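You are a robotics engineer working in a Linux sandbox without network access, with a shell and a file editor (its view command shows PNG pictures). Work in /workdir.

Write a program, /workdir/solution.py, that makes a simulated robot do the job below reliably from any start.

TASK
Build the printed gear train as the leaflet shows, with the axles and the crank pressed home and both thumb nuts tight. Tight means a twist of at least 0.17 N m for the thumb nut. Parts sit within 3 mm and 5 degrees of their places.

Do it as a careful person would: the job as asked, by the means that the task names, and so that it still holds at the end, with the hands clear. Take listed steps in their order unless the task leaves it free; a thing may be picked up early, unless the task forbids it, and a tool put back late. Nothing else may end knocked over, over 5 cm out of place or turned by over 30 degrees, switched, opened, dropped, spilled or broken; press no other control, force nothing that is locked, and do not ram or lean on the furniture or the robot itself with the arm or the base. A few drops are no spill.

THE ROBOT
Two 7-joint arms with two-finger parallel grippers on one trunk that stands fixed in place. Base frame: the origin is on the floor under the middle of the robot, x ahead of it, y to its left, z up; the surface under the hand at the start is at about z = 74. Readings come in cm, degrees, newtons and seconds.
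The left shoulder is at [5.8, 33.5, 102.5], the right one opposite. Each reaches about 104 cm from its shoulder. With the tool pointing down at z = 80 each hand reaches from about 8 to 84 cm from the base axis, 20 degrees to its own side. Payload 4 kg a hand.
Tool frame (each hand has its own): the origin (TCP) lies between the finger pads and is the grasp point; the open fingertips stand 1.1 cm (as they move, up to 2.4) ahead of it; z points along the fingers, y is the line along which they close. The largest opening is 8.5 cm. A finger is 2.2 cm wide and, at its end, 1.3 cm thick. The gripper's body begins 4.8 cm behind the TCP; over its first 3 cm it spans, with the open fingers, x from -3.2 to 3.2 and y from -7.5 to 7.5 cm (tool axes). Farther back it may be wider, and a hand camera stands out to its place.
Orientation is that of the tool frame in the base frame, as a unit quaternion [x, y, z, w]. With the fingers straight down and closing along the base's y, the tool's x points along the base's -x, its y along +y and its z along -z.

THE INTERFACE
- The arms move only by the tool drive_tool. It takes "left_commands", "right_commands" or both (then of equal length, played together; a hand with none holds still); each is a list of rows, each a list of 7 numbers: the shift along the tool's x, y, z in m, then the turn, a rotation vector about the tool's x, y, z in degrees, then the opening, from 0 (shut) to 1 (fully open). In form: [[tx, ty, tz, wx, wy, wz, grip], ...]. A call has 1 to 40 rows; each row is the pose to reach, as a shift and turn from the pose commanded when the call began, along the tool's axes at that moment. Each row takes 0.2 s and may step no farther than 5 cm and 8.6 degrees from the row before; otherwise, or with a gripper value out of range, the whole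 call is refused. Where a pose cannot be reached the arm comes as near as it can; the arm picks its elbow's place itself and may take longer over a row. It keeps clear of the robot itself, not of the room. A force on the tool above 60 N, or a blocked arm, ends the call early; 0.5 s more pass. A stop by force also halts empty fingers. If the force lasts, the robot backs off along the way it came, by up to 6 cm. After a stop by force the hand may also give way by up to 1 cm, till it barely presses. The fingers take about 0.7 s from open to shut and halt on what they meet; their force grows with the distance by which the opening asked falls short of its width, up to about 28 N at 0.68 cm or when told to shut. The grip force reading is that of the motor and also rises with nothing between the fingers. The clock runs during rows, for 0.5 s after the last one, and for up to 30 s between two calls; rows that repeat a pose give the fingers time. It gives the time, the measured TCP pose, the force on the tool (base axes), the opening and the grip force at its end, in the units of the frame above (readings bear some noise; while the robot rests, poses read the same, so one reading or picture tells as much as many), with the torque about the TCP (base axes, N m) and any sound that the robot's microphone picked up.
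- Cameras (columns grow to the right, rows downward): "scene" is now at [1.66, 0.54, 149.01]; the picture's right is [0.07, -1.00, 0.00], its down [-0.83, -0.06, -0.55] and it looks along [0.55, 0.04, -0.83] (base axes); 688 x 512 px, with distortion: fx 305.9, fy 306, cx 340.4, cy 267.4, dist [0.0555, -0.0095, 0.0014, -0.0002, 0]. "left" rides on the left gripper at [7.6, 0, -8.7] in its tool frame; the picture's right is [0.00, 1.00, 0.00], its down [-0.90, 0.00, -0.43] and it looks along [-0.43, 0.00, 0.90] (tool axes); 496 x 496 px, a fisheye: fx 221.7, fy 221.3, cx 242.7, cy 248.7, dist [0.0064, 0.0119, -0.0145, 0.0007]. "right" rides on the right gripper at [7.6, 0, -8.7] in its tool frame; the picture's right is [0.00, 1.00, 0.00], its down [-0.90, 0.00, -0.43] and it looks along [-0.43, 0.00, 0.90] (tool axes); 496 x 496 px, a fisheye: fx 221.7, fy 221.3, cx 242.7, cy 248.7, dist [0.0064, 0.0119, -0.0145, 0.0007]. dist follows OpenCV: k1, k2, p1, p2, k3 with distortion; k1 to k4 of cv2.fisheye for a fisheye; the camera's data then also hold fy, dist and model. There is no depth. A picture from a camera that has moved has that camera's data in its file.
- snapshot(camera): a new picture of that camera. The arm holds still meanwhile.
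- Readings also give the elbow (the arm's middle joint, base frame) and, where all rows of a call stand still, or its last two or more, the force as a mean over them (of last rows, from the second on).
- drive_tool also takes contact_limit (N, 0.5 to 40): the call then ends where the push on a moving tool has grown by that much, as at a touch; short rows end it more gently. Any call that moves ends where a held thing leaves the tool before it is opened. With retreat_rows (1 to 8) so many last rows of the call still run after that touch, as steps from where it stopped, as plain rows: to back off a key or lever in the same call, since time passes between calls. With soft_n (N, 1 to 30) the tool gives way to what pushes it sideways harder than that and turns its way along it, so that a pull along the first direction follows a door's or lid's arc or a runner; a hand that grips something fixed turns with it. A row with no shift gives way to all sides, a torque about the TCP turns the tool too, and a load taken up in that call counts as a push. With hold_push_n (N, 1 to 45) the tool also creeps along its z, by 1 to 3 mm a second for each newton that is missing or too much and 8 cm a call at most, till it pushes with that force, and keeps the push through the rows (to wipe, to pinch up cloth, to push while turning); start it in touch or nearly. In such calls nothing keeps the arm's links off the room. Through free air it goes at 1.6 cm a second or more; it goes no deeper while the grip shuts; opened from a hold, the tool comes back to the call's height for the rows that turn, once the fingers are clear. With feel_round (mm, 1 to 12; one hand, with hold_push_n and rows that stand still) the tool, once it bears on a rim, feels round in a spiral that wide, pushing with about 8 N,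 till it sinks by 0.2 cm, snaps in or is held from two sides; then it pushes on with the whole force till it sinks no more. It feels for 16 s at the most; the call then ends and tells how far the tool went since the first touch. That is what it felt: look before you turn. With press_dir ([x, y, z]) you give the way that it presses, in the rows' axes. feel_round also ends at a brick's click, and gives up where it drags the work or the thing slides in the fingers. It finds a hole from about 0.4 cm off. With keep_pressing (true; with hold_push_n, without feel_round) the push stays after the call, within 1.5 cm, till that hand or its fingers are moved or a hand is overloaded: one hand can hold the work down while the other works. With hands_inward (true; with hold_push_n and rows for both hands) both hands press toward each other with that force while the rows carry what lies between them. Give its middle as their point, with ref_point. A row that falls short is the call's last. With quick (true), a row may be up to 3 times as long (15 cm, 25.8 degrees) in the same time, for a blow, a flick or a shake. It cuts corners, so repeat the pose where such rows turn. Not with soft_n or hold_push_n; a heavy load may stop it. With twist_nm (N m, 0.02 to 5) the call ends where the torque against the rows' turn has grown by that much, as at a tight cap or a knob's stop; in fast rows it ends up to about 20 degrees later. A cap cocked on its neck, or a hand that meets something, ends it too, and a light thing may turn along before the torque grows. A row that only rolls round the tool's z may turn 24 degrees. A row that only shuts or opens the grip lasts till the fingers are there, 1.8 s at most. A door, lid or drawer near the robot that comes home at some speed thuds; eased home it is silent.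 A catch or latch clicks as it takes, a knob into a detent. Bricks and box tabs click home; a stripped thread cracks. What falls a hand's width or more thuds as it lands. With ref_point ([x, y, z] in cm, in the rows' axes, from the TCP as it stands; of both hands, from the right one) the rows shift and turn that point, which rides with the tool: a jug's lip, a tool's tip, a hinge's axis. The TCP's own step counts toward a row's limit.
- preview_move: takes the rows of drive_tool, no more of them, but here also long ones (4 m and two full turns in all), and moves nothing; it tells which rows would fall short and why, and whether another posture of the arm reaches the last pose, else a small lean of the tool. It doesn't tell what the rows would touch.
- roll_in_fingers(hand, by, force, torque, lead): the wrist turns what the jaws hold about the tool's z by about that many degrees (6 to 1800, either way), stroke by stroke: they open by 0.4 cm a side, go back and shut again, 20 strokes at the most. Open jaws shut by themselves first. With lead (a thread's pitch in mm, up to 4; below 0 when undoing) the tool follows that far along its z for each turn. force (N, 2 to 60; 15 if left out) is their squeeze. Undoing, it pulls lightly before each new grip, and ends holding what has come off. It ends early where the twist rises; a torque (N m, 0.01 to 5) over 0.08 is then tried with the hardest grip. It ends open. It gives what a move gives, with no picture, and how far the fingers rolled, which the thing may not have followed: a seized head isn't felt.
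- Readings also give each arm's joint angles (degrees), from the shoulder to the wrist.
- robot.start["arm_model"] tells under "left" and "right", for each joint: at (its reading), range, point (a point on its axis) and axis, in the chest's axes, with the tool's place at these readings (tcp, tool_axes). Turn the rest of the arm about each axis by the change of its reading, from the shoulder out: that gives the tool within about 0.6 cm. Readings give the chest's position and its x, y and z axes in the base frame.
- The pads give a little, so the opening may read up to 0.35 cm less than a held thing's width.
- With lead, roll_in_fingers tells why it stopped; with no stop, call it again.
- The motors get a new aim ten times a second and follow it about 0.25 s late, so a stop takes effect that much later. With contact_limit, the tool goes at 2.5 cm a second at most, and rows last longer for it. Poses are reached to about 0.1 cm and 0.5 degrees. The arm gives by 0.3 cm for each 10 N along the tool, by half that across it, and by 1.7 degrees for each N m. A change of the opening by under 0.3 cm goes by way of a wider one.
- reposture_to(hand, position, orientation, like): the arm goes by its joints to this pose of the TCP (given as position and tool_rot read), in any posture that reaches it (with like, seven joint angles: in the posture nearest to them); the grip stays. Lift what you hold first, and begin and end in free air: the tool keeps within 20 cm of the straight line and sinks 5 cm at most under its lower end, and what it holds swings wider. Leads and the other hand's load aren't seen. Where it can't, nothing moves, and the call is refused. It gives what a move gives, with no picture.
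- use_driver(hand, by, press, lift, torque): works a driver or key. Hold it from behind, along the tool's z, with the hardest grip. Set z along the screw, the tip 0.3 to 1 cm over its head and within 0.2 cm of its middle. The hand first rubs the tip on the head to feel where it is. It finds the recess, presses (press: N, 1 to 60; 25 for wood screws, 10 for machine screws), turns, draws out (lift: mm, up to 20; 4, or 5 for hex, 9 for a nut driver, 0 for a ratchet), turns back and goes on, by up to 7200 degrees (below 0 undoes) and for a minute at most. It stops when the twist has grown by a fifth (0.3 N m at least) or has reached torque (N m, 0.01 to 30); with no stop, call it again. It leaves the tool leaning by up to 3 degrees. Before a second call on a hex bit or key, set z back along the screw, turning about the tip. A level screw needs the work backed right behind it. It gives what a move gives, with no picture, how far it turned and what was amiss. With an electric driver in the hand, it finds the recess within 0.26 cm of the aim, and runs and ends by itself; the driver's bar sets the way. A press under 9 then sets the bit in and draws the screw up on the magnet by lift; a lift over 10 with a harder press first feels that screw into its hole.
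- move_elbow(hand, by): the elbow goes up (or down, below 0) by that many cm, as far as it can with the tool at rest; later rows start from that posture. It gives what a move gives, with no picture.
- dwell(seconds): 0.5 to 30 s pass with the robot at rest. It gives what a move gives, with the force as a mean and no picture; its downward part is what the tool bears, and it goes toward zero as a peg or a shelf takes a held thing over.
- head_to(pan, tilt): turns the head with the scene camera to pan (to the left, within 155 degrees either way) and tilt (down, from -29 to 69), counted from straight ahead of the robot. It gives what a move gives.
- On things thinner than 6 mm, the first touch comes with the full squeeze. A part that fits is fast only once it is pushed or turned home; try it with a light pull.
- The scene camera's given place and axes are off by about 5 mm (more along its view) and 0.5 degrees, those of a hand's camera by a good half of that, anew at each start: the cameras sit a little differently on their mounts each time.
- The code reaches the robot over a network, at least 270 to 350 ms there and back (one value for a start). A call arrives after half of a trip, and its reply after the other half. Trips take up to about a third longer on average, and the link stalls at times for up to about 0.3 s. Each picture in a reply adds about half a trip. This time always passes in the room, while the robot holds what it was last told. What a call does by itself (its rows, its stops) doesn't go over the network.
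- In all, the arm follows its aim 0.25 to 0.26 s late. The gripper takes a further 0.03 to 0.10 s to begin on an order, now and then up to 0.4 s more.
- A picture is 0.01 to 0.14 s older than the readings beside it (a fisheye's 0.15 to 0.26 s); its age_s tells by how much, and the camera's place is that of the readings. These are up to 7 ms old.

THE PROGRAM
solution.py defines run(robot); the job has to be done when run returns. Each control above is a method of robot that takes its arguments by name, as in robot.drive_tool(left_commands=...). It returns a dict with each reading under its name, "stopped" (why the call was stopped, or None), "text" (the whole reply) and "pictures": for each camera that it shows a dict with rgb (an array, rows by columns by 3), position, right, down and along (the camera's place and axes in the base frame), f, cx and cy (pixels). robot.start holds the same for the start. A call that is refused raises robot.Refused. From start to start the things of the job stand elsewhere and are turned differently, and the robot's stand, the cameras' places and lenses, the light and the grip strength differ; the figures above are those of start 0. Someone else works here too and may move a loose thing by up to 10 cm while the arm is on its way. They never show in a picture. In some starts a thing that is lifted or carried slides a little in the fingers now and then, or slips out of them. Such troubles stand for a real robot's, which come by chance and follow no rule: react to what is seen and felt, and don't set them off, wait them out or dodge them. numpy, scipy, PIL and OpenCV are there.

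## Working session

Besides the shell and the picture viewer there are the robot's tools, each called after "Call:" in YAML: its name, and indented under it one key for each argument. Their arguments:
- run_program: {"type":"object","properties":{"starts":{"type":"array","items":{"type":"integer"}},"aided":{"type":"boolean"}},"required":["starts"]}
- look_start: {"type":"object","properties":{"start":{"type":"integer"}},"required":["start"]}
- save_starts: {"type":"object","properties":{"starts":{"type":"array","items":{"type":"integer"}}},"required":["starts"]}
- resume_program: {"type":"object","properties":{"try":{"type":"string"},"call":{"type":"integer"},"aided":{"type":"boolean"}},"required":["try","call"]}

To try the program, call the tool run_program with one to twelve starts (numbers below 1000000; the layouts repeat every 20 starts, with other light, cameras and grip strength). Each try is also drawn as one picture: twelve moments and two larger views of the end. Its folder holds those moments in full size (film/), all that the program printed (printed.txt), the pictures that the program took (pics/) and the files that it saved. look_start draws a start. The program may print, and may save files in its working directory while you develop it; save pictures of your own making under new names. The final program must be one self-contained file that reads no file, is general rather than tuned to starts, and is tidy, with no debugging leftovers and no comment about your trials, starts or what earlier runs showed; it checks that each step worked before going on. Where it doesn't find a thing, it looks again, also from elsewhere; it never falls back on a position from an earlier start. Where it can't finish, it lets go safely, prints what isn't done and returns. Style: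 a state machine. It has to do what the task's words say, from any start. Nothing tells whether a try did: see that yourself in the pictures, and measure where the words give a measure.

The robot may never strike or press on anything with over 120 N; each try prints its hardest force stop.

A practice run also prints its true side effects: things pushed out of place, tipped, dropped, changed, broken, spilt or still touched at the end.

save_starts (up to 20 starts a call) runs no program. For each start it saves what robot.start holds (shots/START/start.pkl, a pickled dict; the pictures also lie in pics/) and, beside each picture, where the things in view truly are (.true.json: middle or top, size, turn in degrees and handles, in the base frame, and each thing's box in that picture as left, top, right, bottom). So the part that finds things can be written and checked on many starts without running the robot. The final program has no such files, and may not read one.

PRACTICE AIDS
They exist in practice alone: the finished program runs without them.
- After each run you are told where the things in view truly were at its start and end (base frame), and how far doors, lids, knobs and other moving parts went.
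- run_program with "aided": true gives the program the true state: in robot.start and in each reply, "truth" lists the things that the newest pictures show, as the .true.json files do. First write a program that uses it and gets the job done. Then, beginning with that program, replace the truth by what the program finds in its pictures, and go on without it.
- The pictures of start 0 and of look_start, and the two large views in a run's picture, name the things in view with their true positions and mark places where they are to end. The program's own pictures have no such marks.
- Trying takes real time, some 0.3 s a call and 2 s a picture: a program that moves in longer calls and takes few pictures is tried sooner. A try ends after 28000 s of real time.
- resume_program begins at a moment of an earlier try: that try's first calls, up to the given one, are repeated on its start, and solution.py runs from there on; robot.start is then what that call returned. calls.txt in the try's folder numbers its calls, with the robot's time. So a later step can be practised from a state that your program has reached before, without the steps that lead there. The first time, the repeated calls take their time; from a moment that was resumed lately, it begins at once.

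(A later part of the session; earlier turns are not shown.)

```bash
cd /workdir; ls; wc -l src/*; cat mk.sh lg.sh; cat src/10_head.py src/15_shapes.py src/20_view.py src/25_parts.py
```

```text
ba0.npy
ba0.py
cam.py
dv.py
exp_data.py
explib.py
lg.sh
mk.sh
mounts.pkl
orth.py
pics
pin.py
pr.sh
runs
sh.py
shots
solution.py
src
start0
t1.py
t10.py
t2.py
t3.py
t4.py
t5.py
t6.py
t7.py
t8.py
t9.py
t_cal.py
tile.py
truth.py
v
   65 src/10_head.py
   54 src/15_shapes.py
   77 src/20_view.py
   69 src/25_parts.py
  272 src/30_fit.py
  220 src/40_bench.py
  140 src/50_hand.py
  160 src/60_plan.py
  380 src/70_job.py
   68 src/dev_bridge.py
   57 src/dev_common.py
   14 src/dev_run.py
   41 src/dev_skel.py
   65 src/exp_carry.py
   18 src/exp_move.py
 1700 total
#!/bin/bash
cat src/[0-9]*.py src/dev_common.py src/$1.py > solution.py && python3 -c "import ast;ast.parse(open('solution.py').read())"
#!/bin/bash
# lg.sh RUN [from-time] [to-time] [width]
d=$(ls -d runs/$1* | head -1)
sed -E "s/  +/ /g; s/\[ /[/g; s/ q \[[^]]*\]//; s/[a-z]* tool \(row[^)]*\): //; s/the force on the tool changed by as much as was asked[^[]*/TOUCH /; s/it sank and bears again[^[]*/SANK /; s/the (left|right) tool went since the first touch: //; s/'contact_limit'/cl/; s/'hold_push_n'/push/; s/'feel_round'/feel/" $d/log.txt | awk -v a=${2:-0} -v b=${3:-99999} '($1+0)>=a && ($1+0)<=b' | cut -c1-${4:-260}
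import copy
from functools import lru_cache
from itertools import permutations, product
from typing import NamedTuple

import cv2
import numpy as np
from scipy.ndimage import gaussian_filter1d, maximum_filter1d
from scipy.optimize import least_squares
from scipy.spatial.transform import Rotation as Rot

UP = np.array([0.0, 0.0, 1.0])
DOWN = Rot.from_quat([0, 1, 0, 0])
CAMERA_IN_TOOL = np.array([7.6, 0.0, -8.7])


def spin(degrees):
    return Rot.from_euler("z", degrees, degrees=True)


def facing(yaw, pitch=0.0):
    """Tool orientation: fingers down, turned by yaw, then leant toward the camera's side by pitch."""
    return spin(yaw) * Rot.from_euler("y", -pitch, degrees=True) * DOWN


def swing(a, b):
    """The least rotation that takes the direction a to the direction b."""
    axis = np.cross(a, b)
    size = np.linalg.norm(axis)
    if size < 1e-9:
        return Rot.from_rotvec([0.0 if np.dot(a, b) > 0 else np.pi, 0, 0])
    return Rot.from_rotvec(axis / size * np.arctan2(size, np.dot(a, b)))


def bearing(v):
    return float(np.degrees(np.arctan2(v[1], v[0])))


def wrap(degrees):
    return (degrees + 180.0) % 360.0 - 180.0


def at(point, z):
    return np.array([point[0], point[1], z], float)


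def tip_length(width):
    """How far the fingertips stand ahead of the TCP at this opening."""
    return float(np.sqrt(5.71 ** 2 - (width / 2 - 0.49) ** 2) - 3.27)


class Trouble(Exception):
    """A step did not work out."""


class Lost(Trouble):
    """A part is not where it was thought to be."""


class Slipped(Lost):
    """The held part has left the fingers."""


class OutOfReach(Trouble):
    """The arm fell short of a pose."""


class Pose:
    """A place and an orientation."""

    def __init__(self, p, r=Rot.identity()):
        self.p, self.r = np.array(p, float), r

    def __call__(self, points):
        return np.asarray(points, float) @ self.r.as_matrix().T + self.p

    def __mul__(self, other):
        return Pose(self(other.p), self.r * other.r)

    def inverse(self):
        back = self.r.inv()
        return Pose(-back.apply(self.p), back)

    def nudged(self, twist, pivot=(0, 0, 0)):
        """Shifted by twist[:3] and turned by twist[3:] (degrees) about a point of its own."""
        turn, centre = Rot.from_rotvec(twist[3:], degrees=True), self(pivot)
        return Pose(centre + twist[:3] + turn.apply(self.p - centre), turn * self.r)

    axis = property(lambda self: self.r.apply(UP))
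    tilt = property(lambda self: float(np.degrees(np.arccos(np.clip(self.axis[2], -1, 1)))))
    yaw = property(lambda self: bearing(self.r.apply([1, 0, 0])))


def box(low, high, count=2):
    """A grid of points that fills a box."""
    axes = [np.linspace(a, b, n) for a, b, n in zip(low, high, np.broadcast_to(count, 3))]
    return np.stack(np.meshgrid(*axes), -1).reshape(-1, 3)


def circle(radius, z=0.0, x=0.0, count=24):
    angle = np.arange(count) * 2 * np.pi / count
    return np.column_stack([x + radius * np.cos(angle), radius * np.sin(angle), np.full(count, float(z))])


def rod(radius, bottom, top, x=0.0):
    return np.vstack([circle(radius, bottom, x), circle(radius, top, x)])


def gripper_boxes(width):
    """The gripper as boxes in the tool frame: fingers, their links, body, wrist and camera."""
    half, tip = width / 2, tip_length(width)
    boxes = []
    for side in (1, -1):
        boxes += [((-1.1, side * half, tip - 3.8), (1.1, side * (half + 1.35), tip)),
                  ((-1.4, side * (half + 0.3), tip - 5.5), (1.4, side * (half + 3.0), tip - 3.0)),
                  ((-1.9, side * 1.3, -6.0), (1.9, side * min(7.5, half + 4.0), tip - 5.0))]
    return boxes + [((-3.2, -5.5, -8.0), (3.2, 5.5, -4.8)),
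                    ((-4.6, -4.6, -30.0), (4.6, 4.6, -9.0)),
                    ((4.0, -2.2, -12.5), (10.0, 2.2, -7.6))]


class View:
    """A picture from a hand's fisheye camera, together with that camera."""

    def __init__(self, picture, hand):
        self.rgb = np.asarray(picture["rgb"], np.uint8)
        self.hand = hand
        self.dist = np.array(picture["dist"], float)
        self.focal = np.array([picture["f"], picture["fy"]], float)
        self.centre = np.array([picture["cx"], picture["cy"]], float)
        self.given = (np.array(picture["position"], float),
                      np.array([picture["right"], picture["down"], picture["along"]], float))
        self.tool = hand.pose
        self.remount(hand.mount)
        self.valid = self.clear_area(hand.width)
        self.grey = self.grey_level()

    def remount(self, mount):
        """Applies a correction of the camera's seat: a shift and a turn in the camera's own axes."""
        origin, axes = self.given
        self.origin = origin - self.hand.bias + mount[:3] @ axes
        self.axes = Rot.from_rotvec(mount[3:], degrees=True).as_matrix().T @ axes

    def project(self, points):
        q, k = (np.asarray(points, float) - self.origin) @ self.axes.T, self.dist
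        r = np.hypot(q[..., 0], q[..., 1]) + 1e-12
        angle = np.minimum(np.arctan2(r, q[..., 2]), 1.4)
        t = angle * angle
        scale = angle * (1 + t * (k[0] + t * (k[1] + t * (k[2] + t * k[3])))) / r
        return self.centre + self.focal * q[..., :2] * scale[..., None]

    def clear_area(self, width):
        """The pixels that are inside the lens's circle and not covered by the gripper."""
        rows, columns = self.rgb.shape[:2]
        valid = cv2.circle(np.zeros((rows, columns), np.uint8), (columns // 2, rows // 2), rows // 2 - 8, 1, -1)
        half, tip = width / 2, tip_length(width)
        covers = [((-3.2, y, -8.0), (3.2, y + 4, -6.0)) for y in range(-18, 18, 4)]
        for side in (1, -1):
            covers += [((-1.1, side * half, tip - 4.0), (1.0, side * (half + 1.5), tip - 0.1)),
                       ((-1.1, side * half, tip - 7.0), (1.3, side * (half + 4.5), tip - 3.0)),
                       ((-1.1, side * (half + 3), -8.0), (2.0, side * 14, tip - 5.0))]
        for low, high in covers:
            corners = self.project(self.tool(box(low, high, 3)))
            cv2.fillConvexPoly(valid, cv2.convexHull(np.round(corners).astype(np.int32)), 0)
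        return cv2.erode(valid, np.ones((3, 3), np.uint8)) > 0

    def grey_level(self):
        """The colour that the grey table has in this picture."""
        pixels = self.rgb[::3, ::3][self.valid[::3, ::3]].astype(np.float32)
        top = pixels.max(1)
        pale = pixels[(top > 95) & (top < 250) & (top - pixels.min(1) < 0.33 * top)]
        return np.median(pale, 0) if len(pale) > 50 else np.full(3, 180, np.float32)

    def without(self, solids):
        """The same view with the pixels that these solids cover left out."""
        covered = np.zeros(self.valid.shape, np.uint8)
        for solid in solids:
            cv2.fillConvexPoly(covered, cv2.convexHull(np.round(self.project(solid)).astype(np.int32)), 1)
        view = copy.copy(self)
        view.valid = self.valid & (cv2.dilate(covered, np.ones((5, 5), np.uint8)) == 0)
        return view

    def sees(self, points):
        uv = np.clip(np.round(self.project(points)), 0, np.subtract(self.valid.shape[::-1], 1)).astype(int)
        return self.valid[uv[..., 1], uv[..., 0]]

    def balanced(self, window=np.s_[:, :]):
        """Colours in units of the table's grey."""
        return self.rgb[window].astype(np.float32) / self.grey

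    def sample(self, uv, image=None):
        uv = np.asarray(uv, np.float32)
        return cv2.remap(self.balanced() if image is None else image, uv[..., 0], uv[..., 1], cv2.INTER_CUBIC)

    def pixel_size(self, point):
        return float(np.linalg.norm(point - self.origin) / self.focal[0])


TABLE = 74.0
PLATE, AXLE_TOP, STUD_TOP = 1.95, 6.75, 7.9
AXLE_X = [(i - 2) * 3.75 for i in range(5)]
STUD_X = [-12.0, 12.0]


class Hold(NamedTuple):
    """Where the fingers can hold a part: their tips `height` above its underside and at `x` along it,
    closing across it within `slack` degrees."""

    width: float
    height: float
    x: float = 0.0
    slack: float = 90.0
    for_fitting: bool = True


class Part:
    """A part, modelled about the middle of its underside, with its seat on the base and its present pose.

    It goes down on (or, an axle, into) something whose top is `entry` above the table."""

    def __init__(self, kind, name, colour, painted, holds, x, z, entry, unpainted=()):
        self.kind, self.name, self.colour, self.holds, self.entry = kind, name, colour, holds, entry
        self.painted, self.solids = painted, [*painted, *unpainted]
        self.seat = Pose([x, 0, z])
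        self.points = np.vstack(self.solids)
        self.middle = UP * self.points[:, 2].max() / 2
        self.radius = float(np.linalg.norm(self.points - self.middle, axis=1).max())
        self.round = kind not in ("bridge", "crank")
        self.reversible = kind in ("axle", "spacer", "pillar", "nut")
        self.pose, self.handled, self.fitted = None, False, False

    def resting(self, xy, rotation):
        """The pose in which it rests on the table, turned this way, with its middle over xy."""
        pose = Pose(at(xy, 0) - at(rotation.apply(self.middle), 0), rotation)
        return Pose(pose.p + UP * (TABLE - pose(self.points)[:, 2].min()), rotation)


def parts_in_order():
    """The parts in the leaflet's order."""
    def tube(kind, name, colour, height, grip, x, entry):
        return Part(kind, name, colour, [rod(0.8, 0, height)], [Hold(1.6, grip)], x, PLATE, entry)

    def double_gear(colour, i):
        return Part("gear", f"{colour} gear", colour, [rod(2.52, 0, 0.8), rod(1.3, 0.8, 1.8)],
                    [Hold(2.92, 1.0), Hold(5.4, 0.15, for_fitting=False)], AXLE_X[i], PLATE + 0.9 * (i - 1), AXLE_TOP)

    return [
        *(Part("axle", f"axle {i + 1}", "steel", [rod(0.4, 0, 5.8)], [Hold(0.8, 1.5)], x, 0.95, PLATE)
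          for i, x in enumerate(AXLE_X)),
        tube("spacer", "green spacer", "green", 0.9, 0.15, AXLE_X[2], AXLE_TOP),
        tube("spacer", "blue spacer", "blue", 1.8, 0.4, AXLE_X[3], AXLE_TOP),
        tube("spacer", "purple spacer", "purple", 2.7, 0.8, AXLE_X[4], AXLE_TOP),
        Part("pinion", "pinion", "red", [rod(1.3, 0, 0.9), rod(0.7, 0, 6.0)], [Hold(1.41, 2.6)],
             AXLE_X[0], PLATE, AXLE_TOP),
        double_gear("yellow", 1), double_gear("green", 2), double_gear("blue", 3),
        Part("gear", "output gear", "purple", [rod(2.52, 0, 0.8), rod(0.9, 0.8, 1.0)], [Hold(5.4, 0.15)],
             AXLE_X[4], PLATE + 2.7, AXLE_TOP),
        *(tube("pillar", f"pillar {i + 1}", "black", 3.8, 1.5, x, STUD_TOP) for i, x in enumerate(STUD_X)),
        Part("bridge", "bridge", "orange", [box((-13.1, -1.1, 0), (13.1, 1.1, 0.8), (14, 2, 2))],
             [Hold(2.2, -0.15, x, slack=1) for x in (0.0, -1.9, 1.9)], 0.0, PLATE + 3.8, STUD_TOP),
        *(Part("nut", f"thumb nut {i + 1}", "black", [rod(1.14, 0, 1.2)], [Hold(2.35, 0.25)], x, PLATE + 4.6, STUD_TOP)
          for i, x in enumerate(STUD_X)),
        Part("crank", "crank", "red", [rod(1.18, 0, 1.75), box((0, -0.7, 1.3), (3.6, 0.7, 1.7))],
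             [Hold(2.4, 0.3, slack=16), Hold(0.85, 2.1, 3.0, for_fitting=False)], AXLE_X[0], PLATE + 4.9, PLATE + 6.0,
             unpainted=[rod(0.42, 1.7, 3.7, 3.0)])]
```

```bash
cd /workdir; cat src/30_fit.py src/40_bench.py
```

```text
HUES = {"red": (-25, 13, 0.33), "orange": (15, 29.3, 0.4), "yellow": (41, 65, 0.42),
        "green": (85, 150, 0.27), "blue": (195, 238, 0.3), "purple": (245, 295, 0.27)}
X, Y, Z, ROLL, PITCH, YAW = np.eye(6)


def paint(colours, name):
    """How surely each pixel has the named colour, from 0 to 1."""
    hue, saturation, value = np.moveaxis(cv2.cvtColor(np.maximum(colours, 0), cv2.COLOR_RGB2HSV), -1, 0)
    if name == "black":
        lit = float(np.clip(np.percentile(value, 70), 0.65, 1.0))
        return np.clip((0.66 - value / lit) / 0.2, 0, 1) * (saturation * value < np.where(hue < 60, 0.2, 0.11))
    low, high, edge = HUES[name]
    return np.clip(saturation / edge - 0.5, 0, 1) * ((hue - low) % 360 < high - low) * (value > 0.12)


def blurred(image, sigma):
    return cv2.GaussianBlur(image, (0, 0), sigma)


class Patch:
    """The piece of a picture around a part, for comparing the part's outline with a model's."""

    FINE = 4

    def __init__(self, view, colour, points, margin):
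        self.view = view
        pixel = view.pixel_size(points.mean(0))
        uv, pad = view.project(points), margin / pixel + 3
        limit = view.valid.shape[::-1]
        self.corner = np.clip(uv.min(0) - pad, 0, np.subtract(limit, 2)).astype(int)
        end = np.clip(uv.max(0) + pad, self.corner + 2, limit).astype(int)
        window = np.s_[self.corner[1]:end[1], self.corner[0]:end[0]]
        self.valid = view.valid[window].astype(np.float32)
        self.seen = paint(view.balanced(window), colour).astype(np.float32) * self.valid
        contours = cv2.findContours((self.seen > 0.5).astype(np.uint8), cv2.RETR_EXTERNAL, cv2.CHAIN_APPROX_SIMPLE)[0]
        filled = cv2.drawContours(np.zeros(self.seen.shape, np.uint8), contours, -1, 1, -1)
        self.seen = np.maximum(self.seen, cv2.erode(filled, np.ones((3, 3), np.uint8)))
        self.blobs = cv2.connectedComponents(filled)[1]
        self.band = cv2.getStructuringElement(cv2.MORPH_ELLIPSE, (2 * int(0.6 / pixel + 0.5) + 1,) * 2)

    def draw(self, solids, pose):
        rows, columns = self.seen.shape
        canvas = np.zeros((rows * self.FINE, columns * self.FINE), np.uint8)
        for solid in solids:
            uv = ((self.view.project(pose(solid)) - self.corner + 0.5) * self.FINE - 0.5) * 16
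            cv2.fillConvexPoly(canvas, cv2.convexHull(np.round(uv).astype(np.int32)), 255, cv2.LINE_8, 4)
        return cv2.resize(canvas, (columns, rows), interpolation=cv2.INTER_AREA) * self.valid / 255

    def overlap(self, solids, pose):
        """Intersection over union of the model's outline and, close around it, the blobs that it touches."""
        model = self.draw(solids, pose) > 0.5
        seen = np.isin(self.blobs, np.setdiff1d(self.blobs[model], [0])) & (cv2.dilate(model * np.uint8(1), self.band) > 0)
        return float((model & seen).sum() / max((model | seen).sum(), 1))


def fit_outline(views, part, pose, freedoms, spread=None, reach=0.6):
    """Moves a part's model along the given freedoms till its outline matches the pictures.

    Returns the pose and the overlap in each view."""
    freedoms = np.array(freedoms, float)
    patches = [Patch(view, part.colour, pose(part.points), reach + 0.6) for view in views]
    pixel = np.mean([view.pixel_size(pose(part.middle)) for view in views])
    units = np.where(np.abs(freedoms[:, :3]).any(1), pixel, np.degrees(pixel / part.radius))
    stiffness = (units / spread) ** 2 * 0.6 if spread is not None else np.zeros(len(units))
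    x = np.zeros(len(units))

    def placed(values):
        return pose.nudged((values * units) @ freedoms, part.middle)

    def misfit(values, sigma):
        model = placed(values)
        return np.concatenate([blurred(p.draw(part.painted, model) - p.seen, sigma).ravel() for p in patches])

    sigma = max(1.0, 0.6 * reach / pixel)
    while True:
        for _ in range(3):
            error, probe = misfit(x, sigma), 0.5 * sigma
            slopes = np.array([misfit(x + probe * e, sigma) - misfit(x - probe * e, sigma)
                               for e in np.eye(len(x))]) / (2 * probe)
            normal = slopes @ slopes.T
            normal += np.diag(stiffness + 0.002 * normal.trace() / len(x) + 1e-6)
            step = np.clip(np.linalg.solve(normal, -slopes @ error - stiffness * x), -2 * sigma, 2 * sigma)
            x += step
            if np.abs(step).max() < 0.08 * sigma:
                break
        if sigma <= 1.0:
            return placed(x), [p.overlap(part.painted, placed(x)) for p in patches]
        sigma = max(1.0, sigma / 2)


class Rim:
    """Points on the edges of a flat face, with normals that point into the face."""

    def __init__(self, length, width, z, holes):
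        along, across = np.linspace(-0.47, 0.47, 36), np.linspace(-0.4, 0.4, 10)
        points, normals = [], []
        for s in (1, -1):
            points += [np.column_stack([along * length, 0 * along + s * width / 2, 0 * along + z]),
                       np.column_stack([0 * across + s * length / 2, across * width, 0 * across + z])]
            normals += [np.tile([0, -s, 0], (36, 1)), np.tile([-s, 0, 0], (10, 1))]
        self.outer = 92
        for x, radius in holes:
            points.append(circle(radius, z, x, 18))
            normals.append(circle(1.0, 0, 0, 18))
        self.points, self.normals = np.vstack(points), np.vstack(normals).astype(float)

    def measure(self, view, pose, shade, reach):
        """Where the picture shows these edges: which ones, their pixels and their normals in the picture."""
        points, normals = pose(self.points), pose.r.apply(self.normals)
        uv = view.project(points)
        tangent = view.project(points + 0.01 * np.cross(normals, pose.axis)) - uv
        n = tangent[:, ::-1] * [-1, 1] / np.linalg.norm(tangent, axis=1)[:, None]
        n *= np.sign(((view.project(points + 0.01 * normals) - uv) * n).sum(1))[:, None]
        span = max(1.5, reach / view.pixel_size(pose.p)) + 2
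        offsets = np.arange(-span, span + 0.01, 0.25)
        profiles = shade(view.sample(uv[:, None] + offsets[:, None] * n[:, None]))
        rise, offsets = gaussian_filter1d(profiles, 2.5, axis=1, order=1)[:, 7:-7] * 4, offsets[7:-7]
        peak = np.clip(rise.argmax(1), 1, len(offsets) - 2)
        before, top, after = (rise[np.arange(len(peak)), peak + d] for d in (-1, 0, 1))
        shift = offsets[peak] + 0.125 * (before - after) / np.minimum(before - 2 * top + after, -1e-6)
        sharp = ((view.origin - points) * normals).sum(1) > 0
        sharp[self.outer:] |= shade is brightness
        good = (top > before) & (top > after) & (top > 0.045) & sharp & view.sees(points)
        return good, (uv + shift[:, None] * n)[good], n[good]

    def misfit(self, view, pose, measured):
        good, uv, n = measured
        return ((view.project(pose(self.points[good])) - uv) * n).sum(1)

    def fit(self, views, pose, shade, freedoms, reaches, spread=3.0):
        """Returns the pose that matches the edges and how many edge points agree with it."""
        freedoms, x = np.array(freedoms, float), np.zeros(len(freedoms))
        for reach in reaches:
            found = [self.measure(view, pose.nudged(x @ freedoms), shade, reach) for view in views]

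            def residuals(values):
                moved = pose.nudged(values @ freedoms)
                return np.concatenate([self.misfit(v, moved, m) for v, m in zip(views, found)] + [0.3 * values / spread])

            result = least_squares(residuals, x, loss="cauchy", f_scale=max(0.3, 2 * reach), max_nfev=15)
            x = result.x
        return pose.nudged(x @ freedoms), int((np.abs(result.fun[:-len(x)]) < 0.6).sum())


def brightness(colours):
    return colours.mean(-1)


def orangeness(colours):
    return 1.6 * (colours[..., 0] - colours[..., 1])


def whiteness(colours):
    return np.clip(colours.min(-1) - 0.55, 0, 0.75)


def oddness(colours):
    """1 where a picture shows something other than the bare table."""
    smooth = blurred(colours, 1.0)
    value = smooth.max(-1)
    slope = np.hypot(*np.gradient(np.log(value + 0.05)))
    return (value - smooth.min(-1) > 0.25 * value) | (value < 0.5) | (slope > 0.03)


def calibrate(hands, views, rim, base):
    """Finds how the cameras really sit on the hands from views of the base from all round.

    Returns the base's pose and the share of edge points that agree with it."""
    x = np.concatenate([hand.mount for hand in hands] + [np.zeros(4)])
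    spread = np.array(([0.4] * 3 + [0.5] * 3) * len(hands) + [3.0, 3.0, 0.15, 5.0])
    terms = [np.hstack([np.eye(3)[:, :2]] + [view.tool.r.as_matrix() * (view.hand is hand) for hand in hands])
             for view in views]
    offsets = np.concatenate([view.given[0] - view.tool(CAMERA_IN_TOOL) for view in views])
    bias = np.linalg.solve(sum(t.T @ t for t in terms) + 0.05 * np.eye(terms[0].shape[1]), np.vstack(terms).T @ offsets)
    for hand in hands:
        hand.bias = at(bias, 0)

    def settle(values):
        for view in views:
            view.remount(values[6 * hands.index(view.hand):][:6])
        return base.nudged(values[-4:] @ np.array([X, Y, Z, YAW]))

    for reach in (1.0, 0.6, 0.35, 0.2, 0.12):
        pose = settle(x)
        found = [rim.measure(view, pose, brightness, reach) for view in views]

        def residuals(values):
            moved = settle(values)
            return np.concatenate([rim.misfit(v, moved, m) for v, m in zip(views, found)] + [0.3 * values / spread])

        result = least_squares(residuals, x, loss="cauchy", f_scale=max(0.3, 2 * reach), max_nfev=15)
        x = result.x
    for i, hand in enumerate(hands):
        hand.mount = x[6 * i:][:6]
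    return settle(x), float(np.mean(np.abs(result.fun[:-len(x)]) < 0.6))


class Grid:
    """Square cells on a level above the table, for top views and for heights."""

    def __init__(self, cell, low, high):
        self.cell, self.low = cell, np.array(low, float)
        self.xy = np.stack(np.meshgrid(*(np.arange(a, b, cell) for a, b in zip(low, high)), indexing="ij"), -1)
        self.shape = self.xy.shape[:2]

    def level(self, z):
        return np.dstack([self.xy, np.full(self.shape, z)])

    def index(self, points):
        cells = np.round((np.asarray(points)[..., :2] - self.low) / self.cell).astype(int)
        return tuple(np.clip(cells[..., i], 0, self.shape[i] - 1) for i in (0, 1))

    def footprint(self, points):
        mask = np.zeros(self.shape, np.uint8)
        corners = np.round((points[:, :2] - self.low)[:, ::-1] / self.cell * 16).astype(np.int32)
        return cv2.fillConvexPoly(mask, cv2.convexHull(corners), 1, cv2.LINE_8, 4) > 0

    def top_view(self, views, z, shade):
        """A shade of the level z seen from above, each cell taken from the nearest camera that sees it."""
        points = self.level(z)
        image, nearest = np.zeros(self.shape, np.float32), np.full(self.shape, np.inf)
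        for view in views:
            distance = np.where(view.sees(points), np.linalg.norm(points - view.origin, axis=-1), np.inf)
            better = distance < nearest
            image[better] = view.sample(view.project(points), shade(view.balanced()).astype(np.float32))[better]
            nearest[better] = distance[better]
        return image

    def spots(self, image, radius):
        """The places where the image has a spot of about this radius."""
        size = radius / self.cell
        response = blurred(image, 0.6 * size) - blurred(image, 1.3 * size)
        window = np.ones((2 * int(1.5 * size) + 1,) * 2, np.uint8)
        return self.xy[(response == cv2.dilate(response, window)) & (response > 0.17) & (image > 0.45)]

    def find_bar(self, image, length, width):
        """The place and direction of the bright bar of this size that stands out most, and by how much."""
        half = int((length / 2 + 2) / self.cell)
        u, v = np.mgrid[-half:half + 1, -half:half + 1] * self.cell
        best = (-1.0, None, 0.0)

        def attempt(yaw):
            c, s = np.cos(np.radians(yaw)), np.sin(np.radians(yaw))
            outside = np.maximum(np.abs(c * u + s * v) - length / 2, np.abs(c * v - s * u) - width / 2)
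            inner, ring = (outside < 0) & (outside > -1.2), (outside > 0) & (outside < 0.9)
            kernel = (inner / inner.sum() - ring / ring.sum()).astype(np.float32)
            score = cv2.filter2D(image, -1, kernel, borderType=cv2.BORDER_CONSTANT)
            return float(score.max()), self.xy.reshape(-1, 2)[score.argmax()], yaw

        for yaws in (np.arange(-180, 0, 4.0), np.arange(-3, 3.1, 1.0)):
            best = max((attempt(best[2] + yaw) for yaw in yaws), key=lambda found: found[0])
        return best


def axle_tops(view, centre, reach):
    """The bright, dark-rimmed end faces of axles at the height of centre and within reach of it, nearest first."""
    grid = Grid(0.04, centre[:2] - reach - 0.6, centre[:2] + reach + 0.6)
    points = grid.level(centre[2])
    image = view.sample(view.project(points)).min(-1)
    u, v = np.mgrid[-12:13, -12:13] * grid.cell
    r, sector = np.hypot(u, v), np.floor(np.arctan2(u, v) * 3 / np.pi) % 6

    def mean(mask):
        return cv2.filter2D(image, -1, (mask / mask.sum()).astype(np.float32))

    rims = np.array([mean((r > 0.32) & (r < 0.42) & (sector == i)) for i in range(6)])
    score = (mean(r < 0.27) - 0.5 * (rims.mean(0) + rims.max(0))) * view.sees(points)
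    distance = np.linalg.norm(points - centre, axis=-1)
    peaks = (score == cv2.dilate(score, np.ones((21, 21), np.uint8))) & (score > 0.17) & (distance < reach)
    return list(points[peaks][np.argsort(distance[peaks])])


def slab(x0, x1, y0, y1, height):
    return box((x0, y0, 0), (x1, y1, height), (7, 2, 2))


class Bench:
    """What is known of the things on the table."""

    BASE = [slab(-13.7, 13.7, -4.2, 4.2, 1.0), slab(-13.2, 13.2, -3.0, 3.0, PLATE),
            *(rod(0.3, 0, STUD_TOP, x) for x in STUD_X)]
    RACK = [slab(-16.7, 16.7, -7.5, 1.9, 0.5), slab(-14.8, 3.2, -6.3, -3.9, 1.5),
            *(rod(radius, 0, 1.9, x) - [0, 5, 0] for x, radius in ((5.0, 0.3), (9.0, 0.3), (13.3, 0.7)))]
    RACK_HOLES = [(x, -5.1, 0.5) for x in (-13.0, -9.4, -5.8, -2.2, 1.4)]
    BASE_RIM = Rim(26.4, 6.0, PLATE, [(x, 0.39) for x in AXLE_X])
    BRIDGE_RIM = Rim(26.2, 2.2, 0.8, [(AXLE_X[0], 0.74), *((x, 0.43) for x in AXLE_X[1:]), *((x, 0.34) for x in STUD_X)])
    LEANS = {"spacer": [90], "pillar": [90], "nut": [90], "pinion": [98], "gear": [180, 141, 90], "crank": []}

    def __init__(self):
        self.parts = parts_in_order()
        self.grid = Grid(0.3, (12.0, -63.0), (90.0, 63.0))
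        self.base = self.rack = None
        self.stocked = list(self.RACK_HOLES)
        self.dismissed = []
        self.clutter = np.zeros(self.grid.shape, np.float32)
        self.bare = np.zeros(self.grid.shape, bool)

    def of_kind(self, kind):
        return [part for part in self.parts if part.kind == kind]

    def where(self, part):
        return self.base * part.seat if part.fitted else part.pose

    def solids(self, but=()):
        """All known things as convex solids in the base frame."""
        things = [(self.base, self.BASE), (self.rack, self.RACK)]
        things += [(self.where(part), part.solids) for part in self.parts if part not in but]
        return [pose(solid) for pose, solids in things if pose is not None for solid in solids]

    def assembly(self):
        return [self.where(part)(solid) for part in self.parts if part.fitted for solid in part.solids]

    def find_base(self, views):
        score, xy, yaw = self.grid.find_bar(self.grid.top_view(views, TABLE + PLATE, whiteness), 26.4, 6.0)
        if score < 0.2:
            raise Trouble("the base is not in view")
        ends = [Pose(at(xy, TABLE), spin(yaw + turn)) for turn in (0, 180)]
        red = self.grid.top_view(views, TABLE + PLATE, lambda colours: paint(colours, "red"))
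        mark = box((-8.5, -2.8, 0), (-6.5, -1.2, 0), 7)
        if self.parts[0].fitted:
            self.base = min(ends, key=lambda pose: abs(wrap(pose.yaw - self.base.yaw)))
        else:
            self.base = max(ends, key=lambda pose: red[self.grid.index(pose(mark))].sum())

    def follow_base(self, views):
        """Measures anew where the base stands, for it slides easily."""
        views = [view.without(self.assembly()) for view in views]
        fits = [self.BASE_RIM.fit(views, self.base, brightness, [X, Y, YAW], reaches)
                for reaches in ((0.25, 0.12, 0.1), (1.0, 0.6, 0.3, 0.15, 0.1))]
        pose, agreeing = max(fits, key=lambda fit: fit[1])
        if agreeing < 12:
            raise Trouble("the base is not where it was")
        self.base = pose
        return agreeing

    def find_loose(self, views):
        """Finds the parts that are not fitted yet, and what else is on the table."""
        loose = [part for part in self.parts if not part.fitted]
        bridge, views = self.of_kind("bridge")[0], [view.without(self.assembly()) for view in views]
        if bridge in loose:
            bridge.pose = self.find_bridge(views)
            if bridge.pose is not None and not bridge.handled:
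                self.rack = Pose(at(bridge.pose.p, TABLE), spin(bridge.pose.yaw))
        if self.rack is None:
            raise Trouble("the rack is not in view")
        self.share_axles()
        self.search([part for part in loose if part.kind in self.LEANS], views)
        for kind in ("pillar", "nut"):
            self.share([part for part in self.of_kind(kind) if not part.fitted])
        self.map_clutter(views)

    def share_axles(self):
        """Gives the rack's stocked holes to the axles that are still to be fitted."""
        poses = [Pose(self.rack(hole)) for hole in self.stocked] + [None] * 5
        for axle, pose in zip([axle for axle in self.of_kind("axle") if not axle.fitted], poses):
            axle.pose = pose

    def share(self, twins):
        """Of parts that are alike, each goes to the seat nearer to it."""
        def length(poses):
            return sum(np.sum((pose.p - self.base(twin.seat.p)) ** 2) for twin, pose in zip(twins, poses))

        if all(twin.pose for twin in twins):
            for twin, pose in zip(twins, min(permutations([twin.pose for twin in twins]), key=length)):
                twin.pose = pose

    def find_bridge(self, views):
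        level = TABLE + 2.3
        orange = self.grid.top_view(views, level, lambda c: paint(c, "orange") * np.clip(4 * orangeness(c) - 1.6, 0, 1))
        score, xy, yaw = self.grid.find_bar(orange, 26.2, 2.2)
        return self.measure_bridge(nearest_views(views, at(xy, level), 4), Pose(at(xy, level - 0.8), spin(yaw))) if score > 0.3 else None

    def measure_bridge(self, views, pose):
        """The bridge's pose, with the big hole at its proper end."""
        pose, agreeing = self.BRIDGE_RIM.fit(views, pose, orangeness, [X, Y, Z, YAW], (0.8, 0.4, 0.2, 0.1))
        if agreeing < 30:
            raise Lost("the bridge is not where it was")
        ends, hole = [pose, pose * Pose((0, 0, 0), spin(180))], circle(0.58, 0.8, AXLE_X[0])[None]

        def redness(end):
            return np.mean([view.sample(view.project(end(hole)))[..., 0] for view in views if view.sees(end(hole)).all()] or [1.0])

        return min(ends, key=redness)

    def in_hand(self, part, view, held):
        """How the part sits in the fingers, in which it may have slid."""
        if part.kind == "axle":
            return held
        x, y, z = view.tool.r.as_matrix().T
        if part.kind == "bridge":
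            freedoms = [np.r_[x, 0, 0, 0], np.r_[y, 0, 0, 0], np.r_[0, 0, 0, y], np.r_[0, 0, 0, z]]
            return view.tool.inverse() * self.BRIDGE_RIM.fit([view], view.tool * held, orangeness, freedoms, (0.5, 0.25, 0.1), 1.0)[0]
        pose, overlaps = fit_outline([view], part, view.tool * held, [np.r_[x, 0, 0, 0]], reach=0.3)
        seen = view.tool.inverse() * pose
        return seen if overlaps[0] > 0.7 and np.linalg.norm(seen.p - held.p) > 0.15 else held

    def height_on_post(self, part, view):
        """How far above its seat a part sits, or None if it is not on its post."""
        seat = self.base * part.seat
        if part.kind == "bridge":
            pose, agreeing = self.BRIDGE_RIM.fit([view], seat, orangeness, [X, Y, Z, YAW], (0.6, 0.3, 0.1))
            return pose.p[2] - seat.p[2] if agreeing > 20 else None
        posts = [self.base(rod(0.4, part.seat.p[2] + 2 * part.middle[2], AXLE_TOP, x)) for x in AXLE_X]
        view = view.without(posts[1:] if part.entry == AXLE_TOP and part.kind != "pinion" else [])
        fits = [fit_outline([view], part, Pose(seat.p + UP * lift, seat.r), [Z], reach=0.4) for lift in (0, 1.5, 3.5)]
        pose, overlaps = max(fits, key=lambda fit: fit[1][0] - 0.02 * abs(fit[0].p[2] - seat.p[2]))
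        self.last_overlap = overlaps[0]
        return pose.p[2] - seat.p[2] if overlaps[0] > 0.55 else None

    def examine(self, part, views, xy):
        """Like match, but the part may also rest on something and lean in any way."""
        pose, overlap = self.match(part, views, xy)
        free, overlaps = fit_outline(views, part, pose, [X, Y, Z, ROLL, PITCH, YAW], reach=0.5)
        return (free, float(np.mean(overlaps))) if np.mean(overlaps) > overlap + 0.02 else (pose, overlap)

    def match(self, part, views, xy, reach=0.8):
        """The resting pose near xy that explains the pictures best, and how well."""
        def fitted(rotations, freedoms):
            poses = [part.resting(xy, rotation) for rotation in rotations]
            if len(poses) > 1:
                patches = [Patch(view, part.colour, np.vstack([pose(part.points) for pose in poses]), 0.5) for view in views]
                poses.sort(key=lambda pose: -sum(patch.overlap(part.painted, pose) for patch in patches))
            fits = [fit_outline(views, part, pose, freedoms, reach=reach) for pose in poses[:2]]
            return max(((pose, float(np.mean(overlaps))) for pose, overlaps in fits), key=lambda fit: fit[1])

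        turns = [spin(yaw) for yaw in range(0, 360, 30)]
        best = fitted(turns[:1], [X, Y]) if part.round else fitted(turns, [X, Y, YAW])
        for lean in self.LEANS[part.kind] if 0.25 < best[1] < 0.86 else []:
            other = fitted([turn * Rot.from_euler("y", lean, degrees=True) for turn in turns], [X, Y, YAW])
            best = other if other[1] > best[1] + 0.04 else best
        return best

    def search(self, parts, views):
        """Gives each of the parts the blob of its colour that matches it best, or no pose at all."""
        grid, level = self.grid, self.grid.level(TABLE + 0.6)
        seen = [view.sees(level) for view in views]
        taken = [part.pose.p for part in self.parts if part not in parts and part.pose is not None and not part.fitted]
        votes, found, matches = {}, {}, []
        for part in parts:
            colour, shape = part.colour, (part.kind, part.colour)
            if colour not in votes:
                shown = [view.sample(view.project(level), paint(view.balanced(), colour)) * s for view, s in zip(views, seen)]
                votes[colour] = (sum(shown) / np.maximum(sum(seen), 1)).astype(np.float32)
            if shape not in found:
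                spots = grid.spots(votes[colour], max(1.0, float(part.points[0, 0])))
                near = [nearest_views(views, at(xy, TABLE)) for xy in spots]
                found[shape] = [self.match(part, showing, xy) for showing, xy in zip(near, spots) if showing]
            matches += [(score - self.doubt(part, pose(part.middle)), part, pose)
                        for pose, score in found[shape] if score > 0.48]
        for part in parts:
            part.pose = None
        for score, part, pose in sorted(matches, key=lambda match: -match[0]):
            if part.pose is None and all(np.linalg.norm(pose(part.middle)[:2] - p[:2]) > 1.3 for p in taken):
                part.pose, part.score = pose, score
                taken.append(pose(part.middle))

    def doubt(self, part, point):
        """What speaks against a thing at this point being the part: its distance, and earlier closer looks."""
        dismissals = sum(kind == part.kind and np.linalg.norm(place[:2] - point[:2]) < 1.5 for kind, place in self.dismissed)
        return 0.002 * np.linalg.norm(point - self.base.p) + 0.2 * dismissals

    def map_clutter(self, views):
        """Whatever is neither bare table nor a known thing is taken to be the higher the wider it is."""
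        known = self.solids()
        odd = self.grid.top_view([view.without(known) for view in views], TABLE + 0.3, oddness) > 0.5
        odd = cv2.morphologyEx(odd.astype(np.uint8), cv2.MORPH_OPEN, np.ones((2, 2), np.uint8))
        odd = cv2.morphologyEx(odd, cv2.MORPH_CLOSE, cv2.getStructuringElement(cv2.MORPH_ELLIPSE, (11, 11)))
        pieces = cv2.connectedComponents(odd)[1]
        floor = np.isin(pieces, pieces[0]) & (odd > 0) & (self.grid.xy[..., 0] < self.base.p[0])
        width = cv2.distanceTransform(odd, cv2.DIST_L2, 3) * self.grid.cell
        self.clutter = np.where((odd > 0) & ~floor, np.maximum(1.5, 2.2 * width), 0).astype(np.float32)
        for part in self.parts:
            if part.pose is not None and not part.fitted and part.kind in self.LEANS:
                own = self.grid.footprint(part.pose(part.points)).astype(np.uint8)
                self.clutter[cv2.dilate(own, cv2.getStructuringElement(cv2.MORPH_ELLIPSE, (11, 11))) > 0] = 0
        self.bare = odd == 0

    def heights(self, but=()):
        """How high things stand above each cell of the table."""
        heights = self.clutter.copy()
        for solid in self.solids(but):
            cells = self.grid.footprint(solid)
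            heights[cells] = np.maximum(heights[cells], solid[:, 2].max() - TABLE)
        return heights


def nearest_views(views, point, count=3):
    """The views that show a point from nearest and most steeply."""
    showing = [view for view in views if view.sees(point + box((-2, -2, 0), (2, 2, 3))).all()]
    return sorted(showing, key=lambda view: np.linalg.norm((view.origin - point) * [1, 1, 0.4]))[:count]
```

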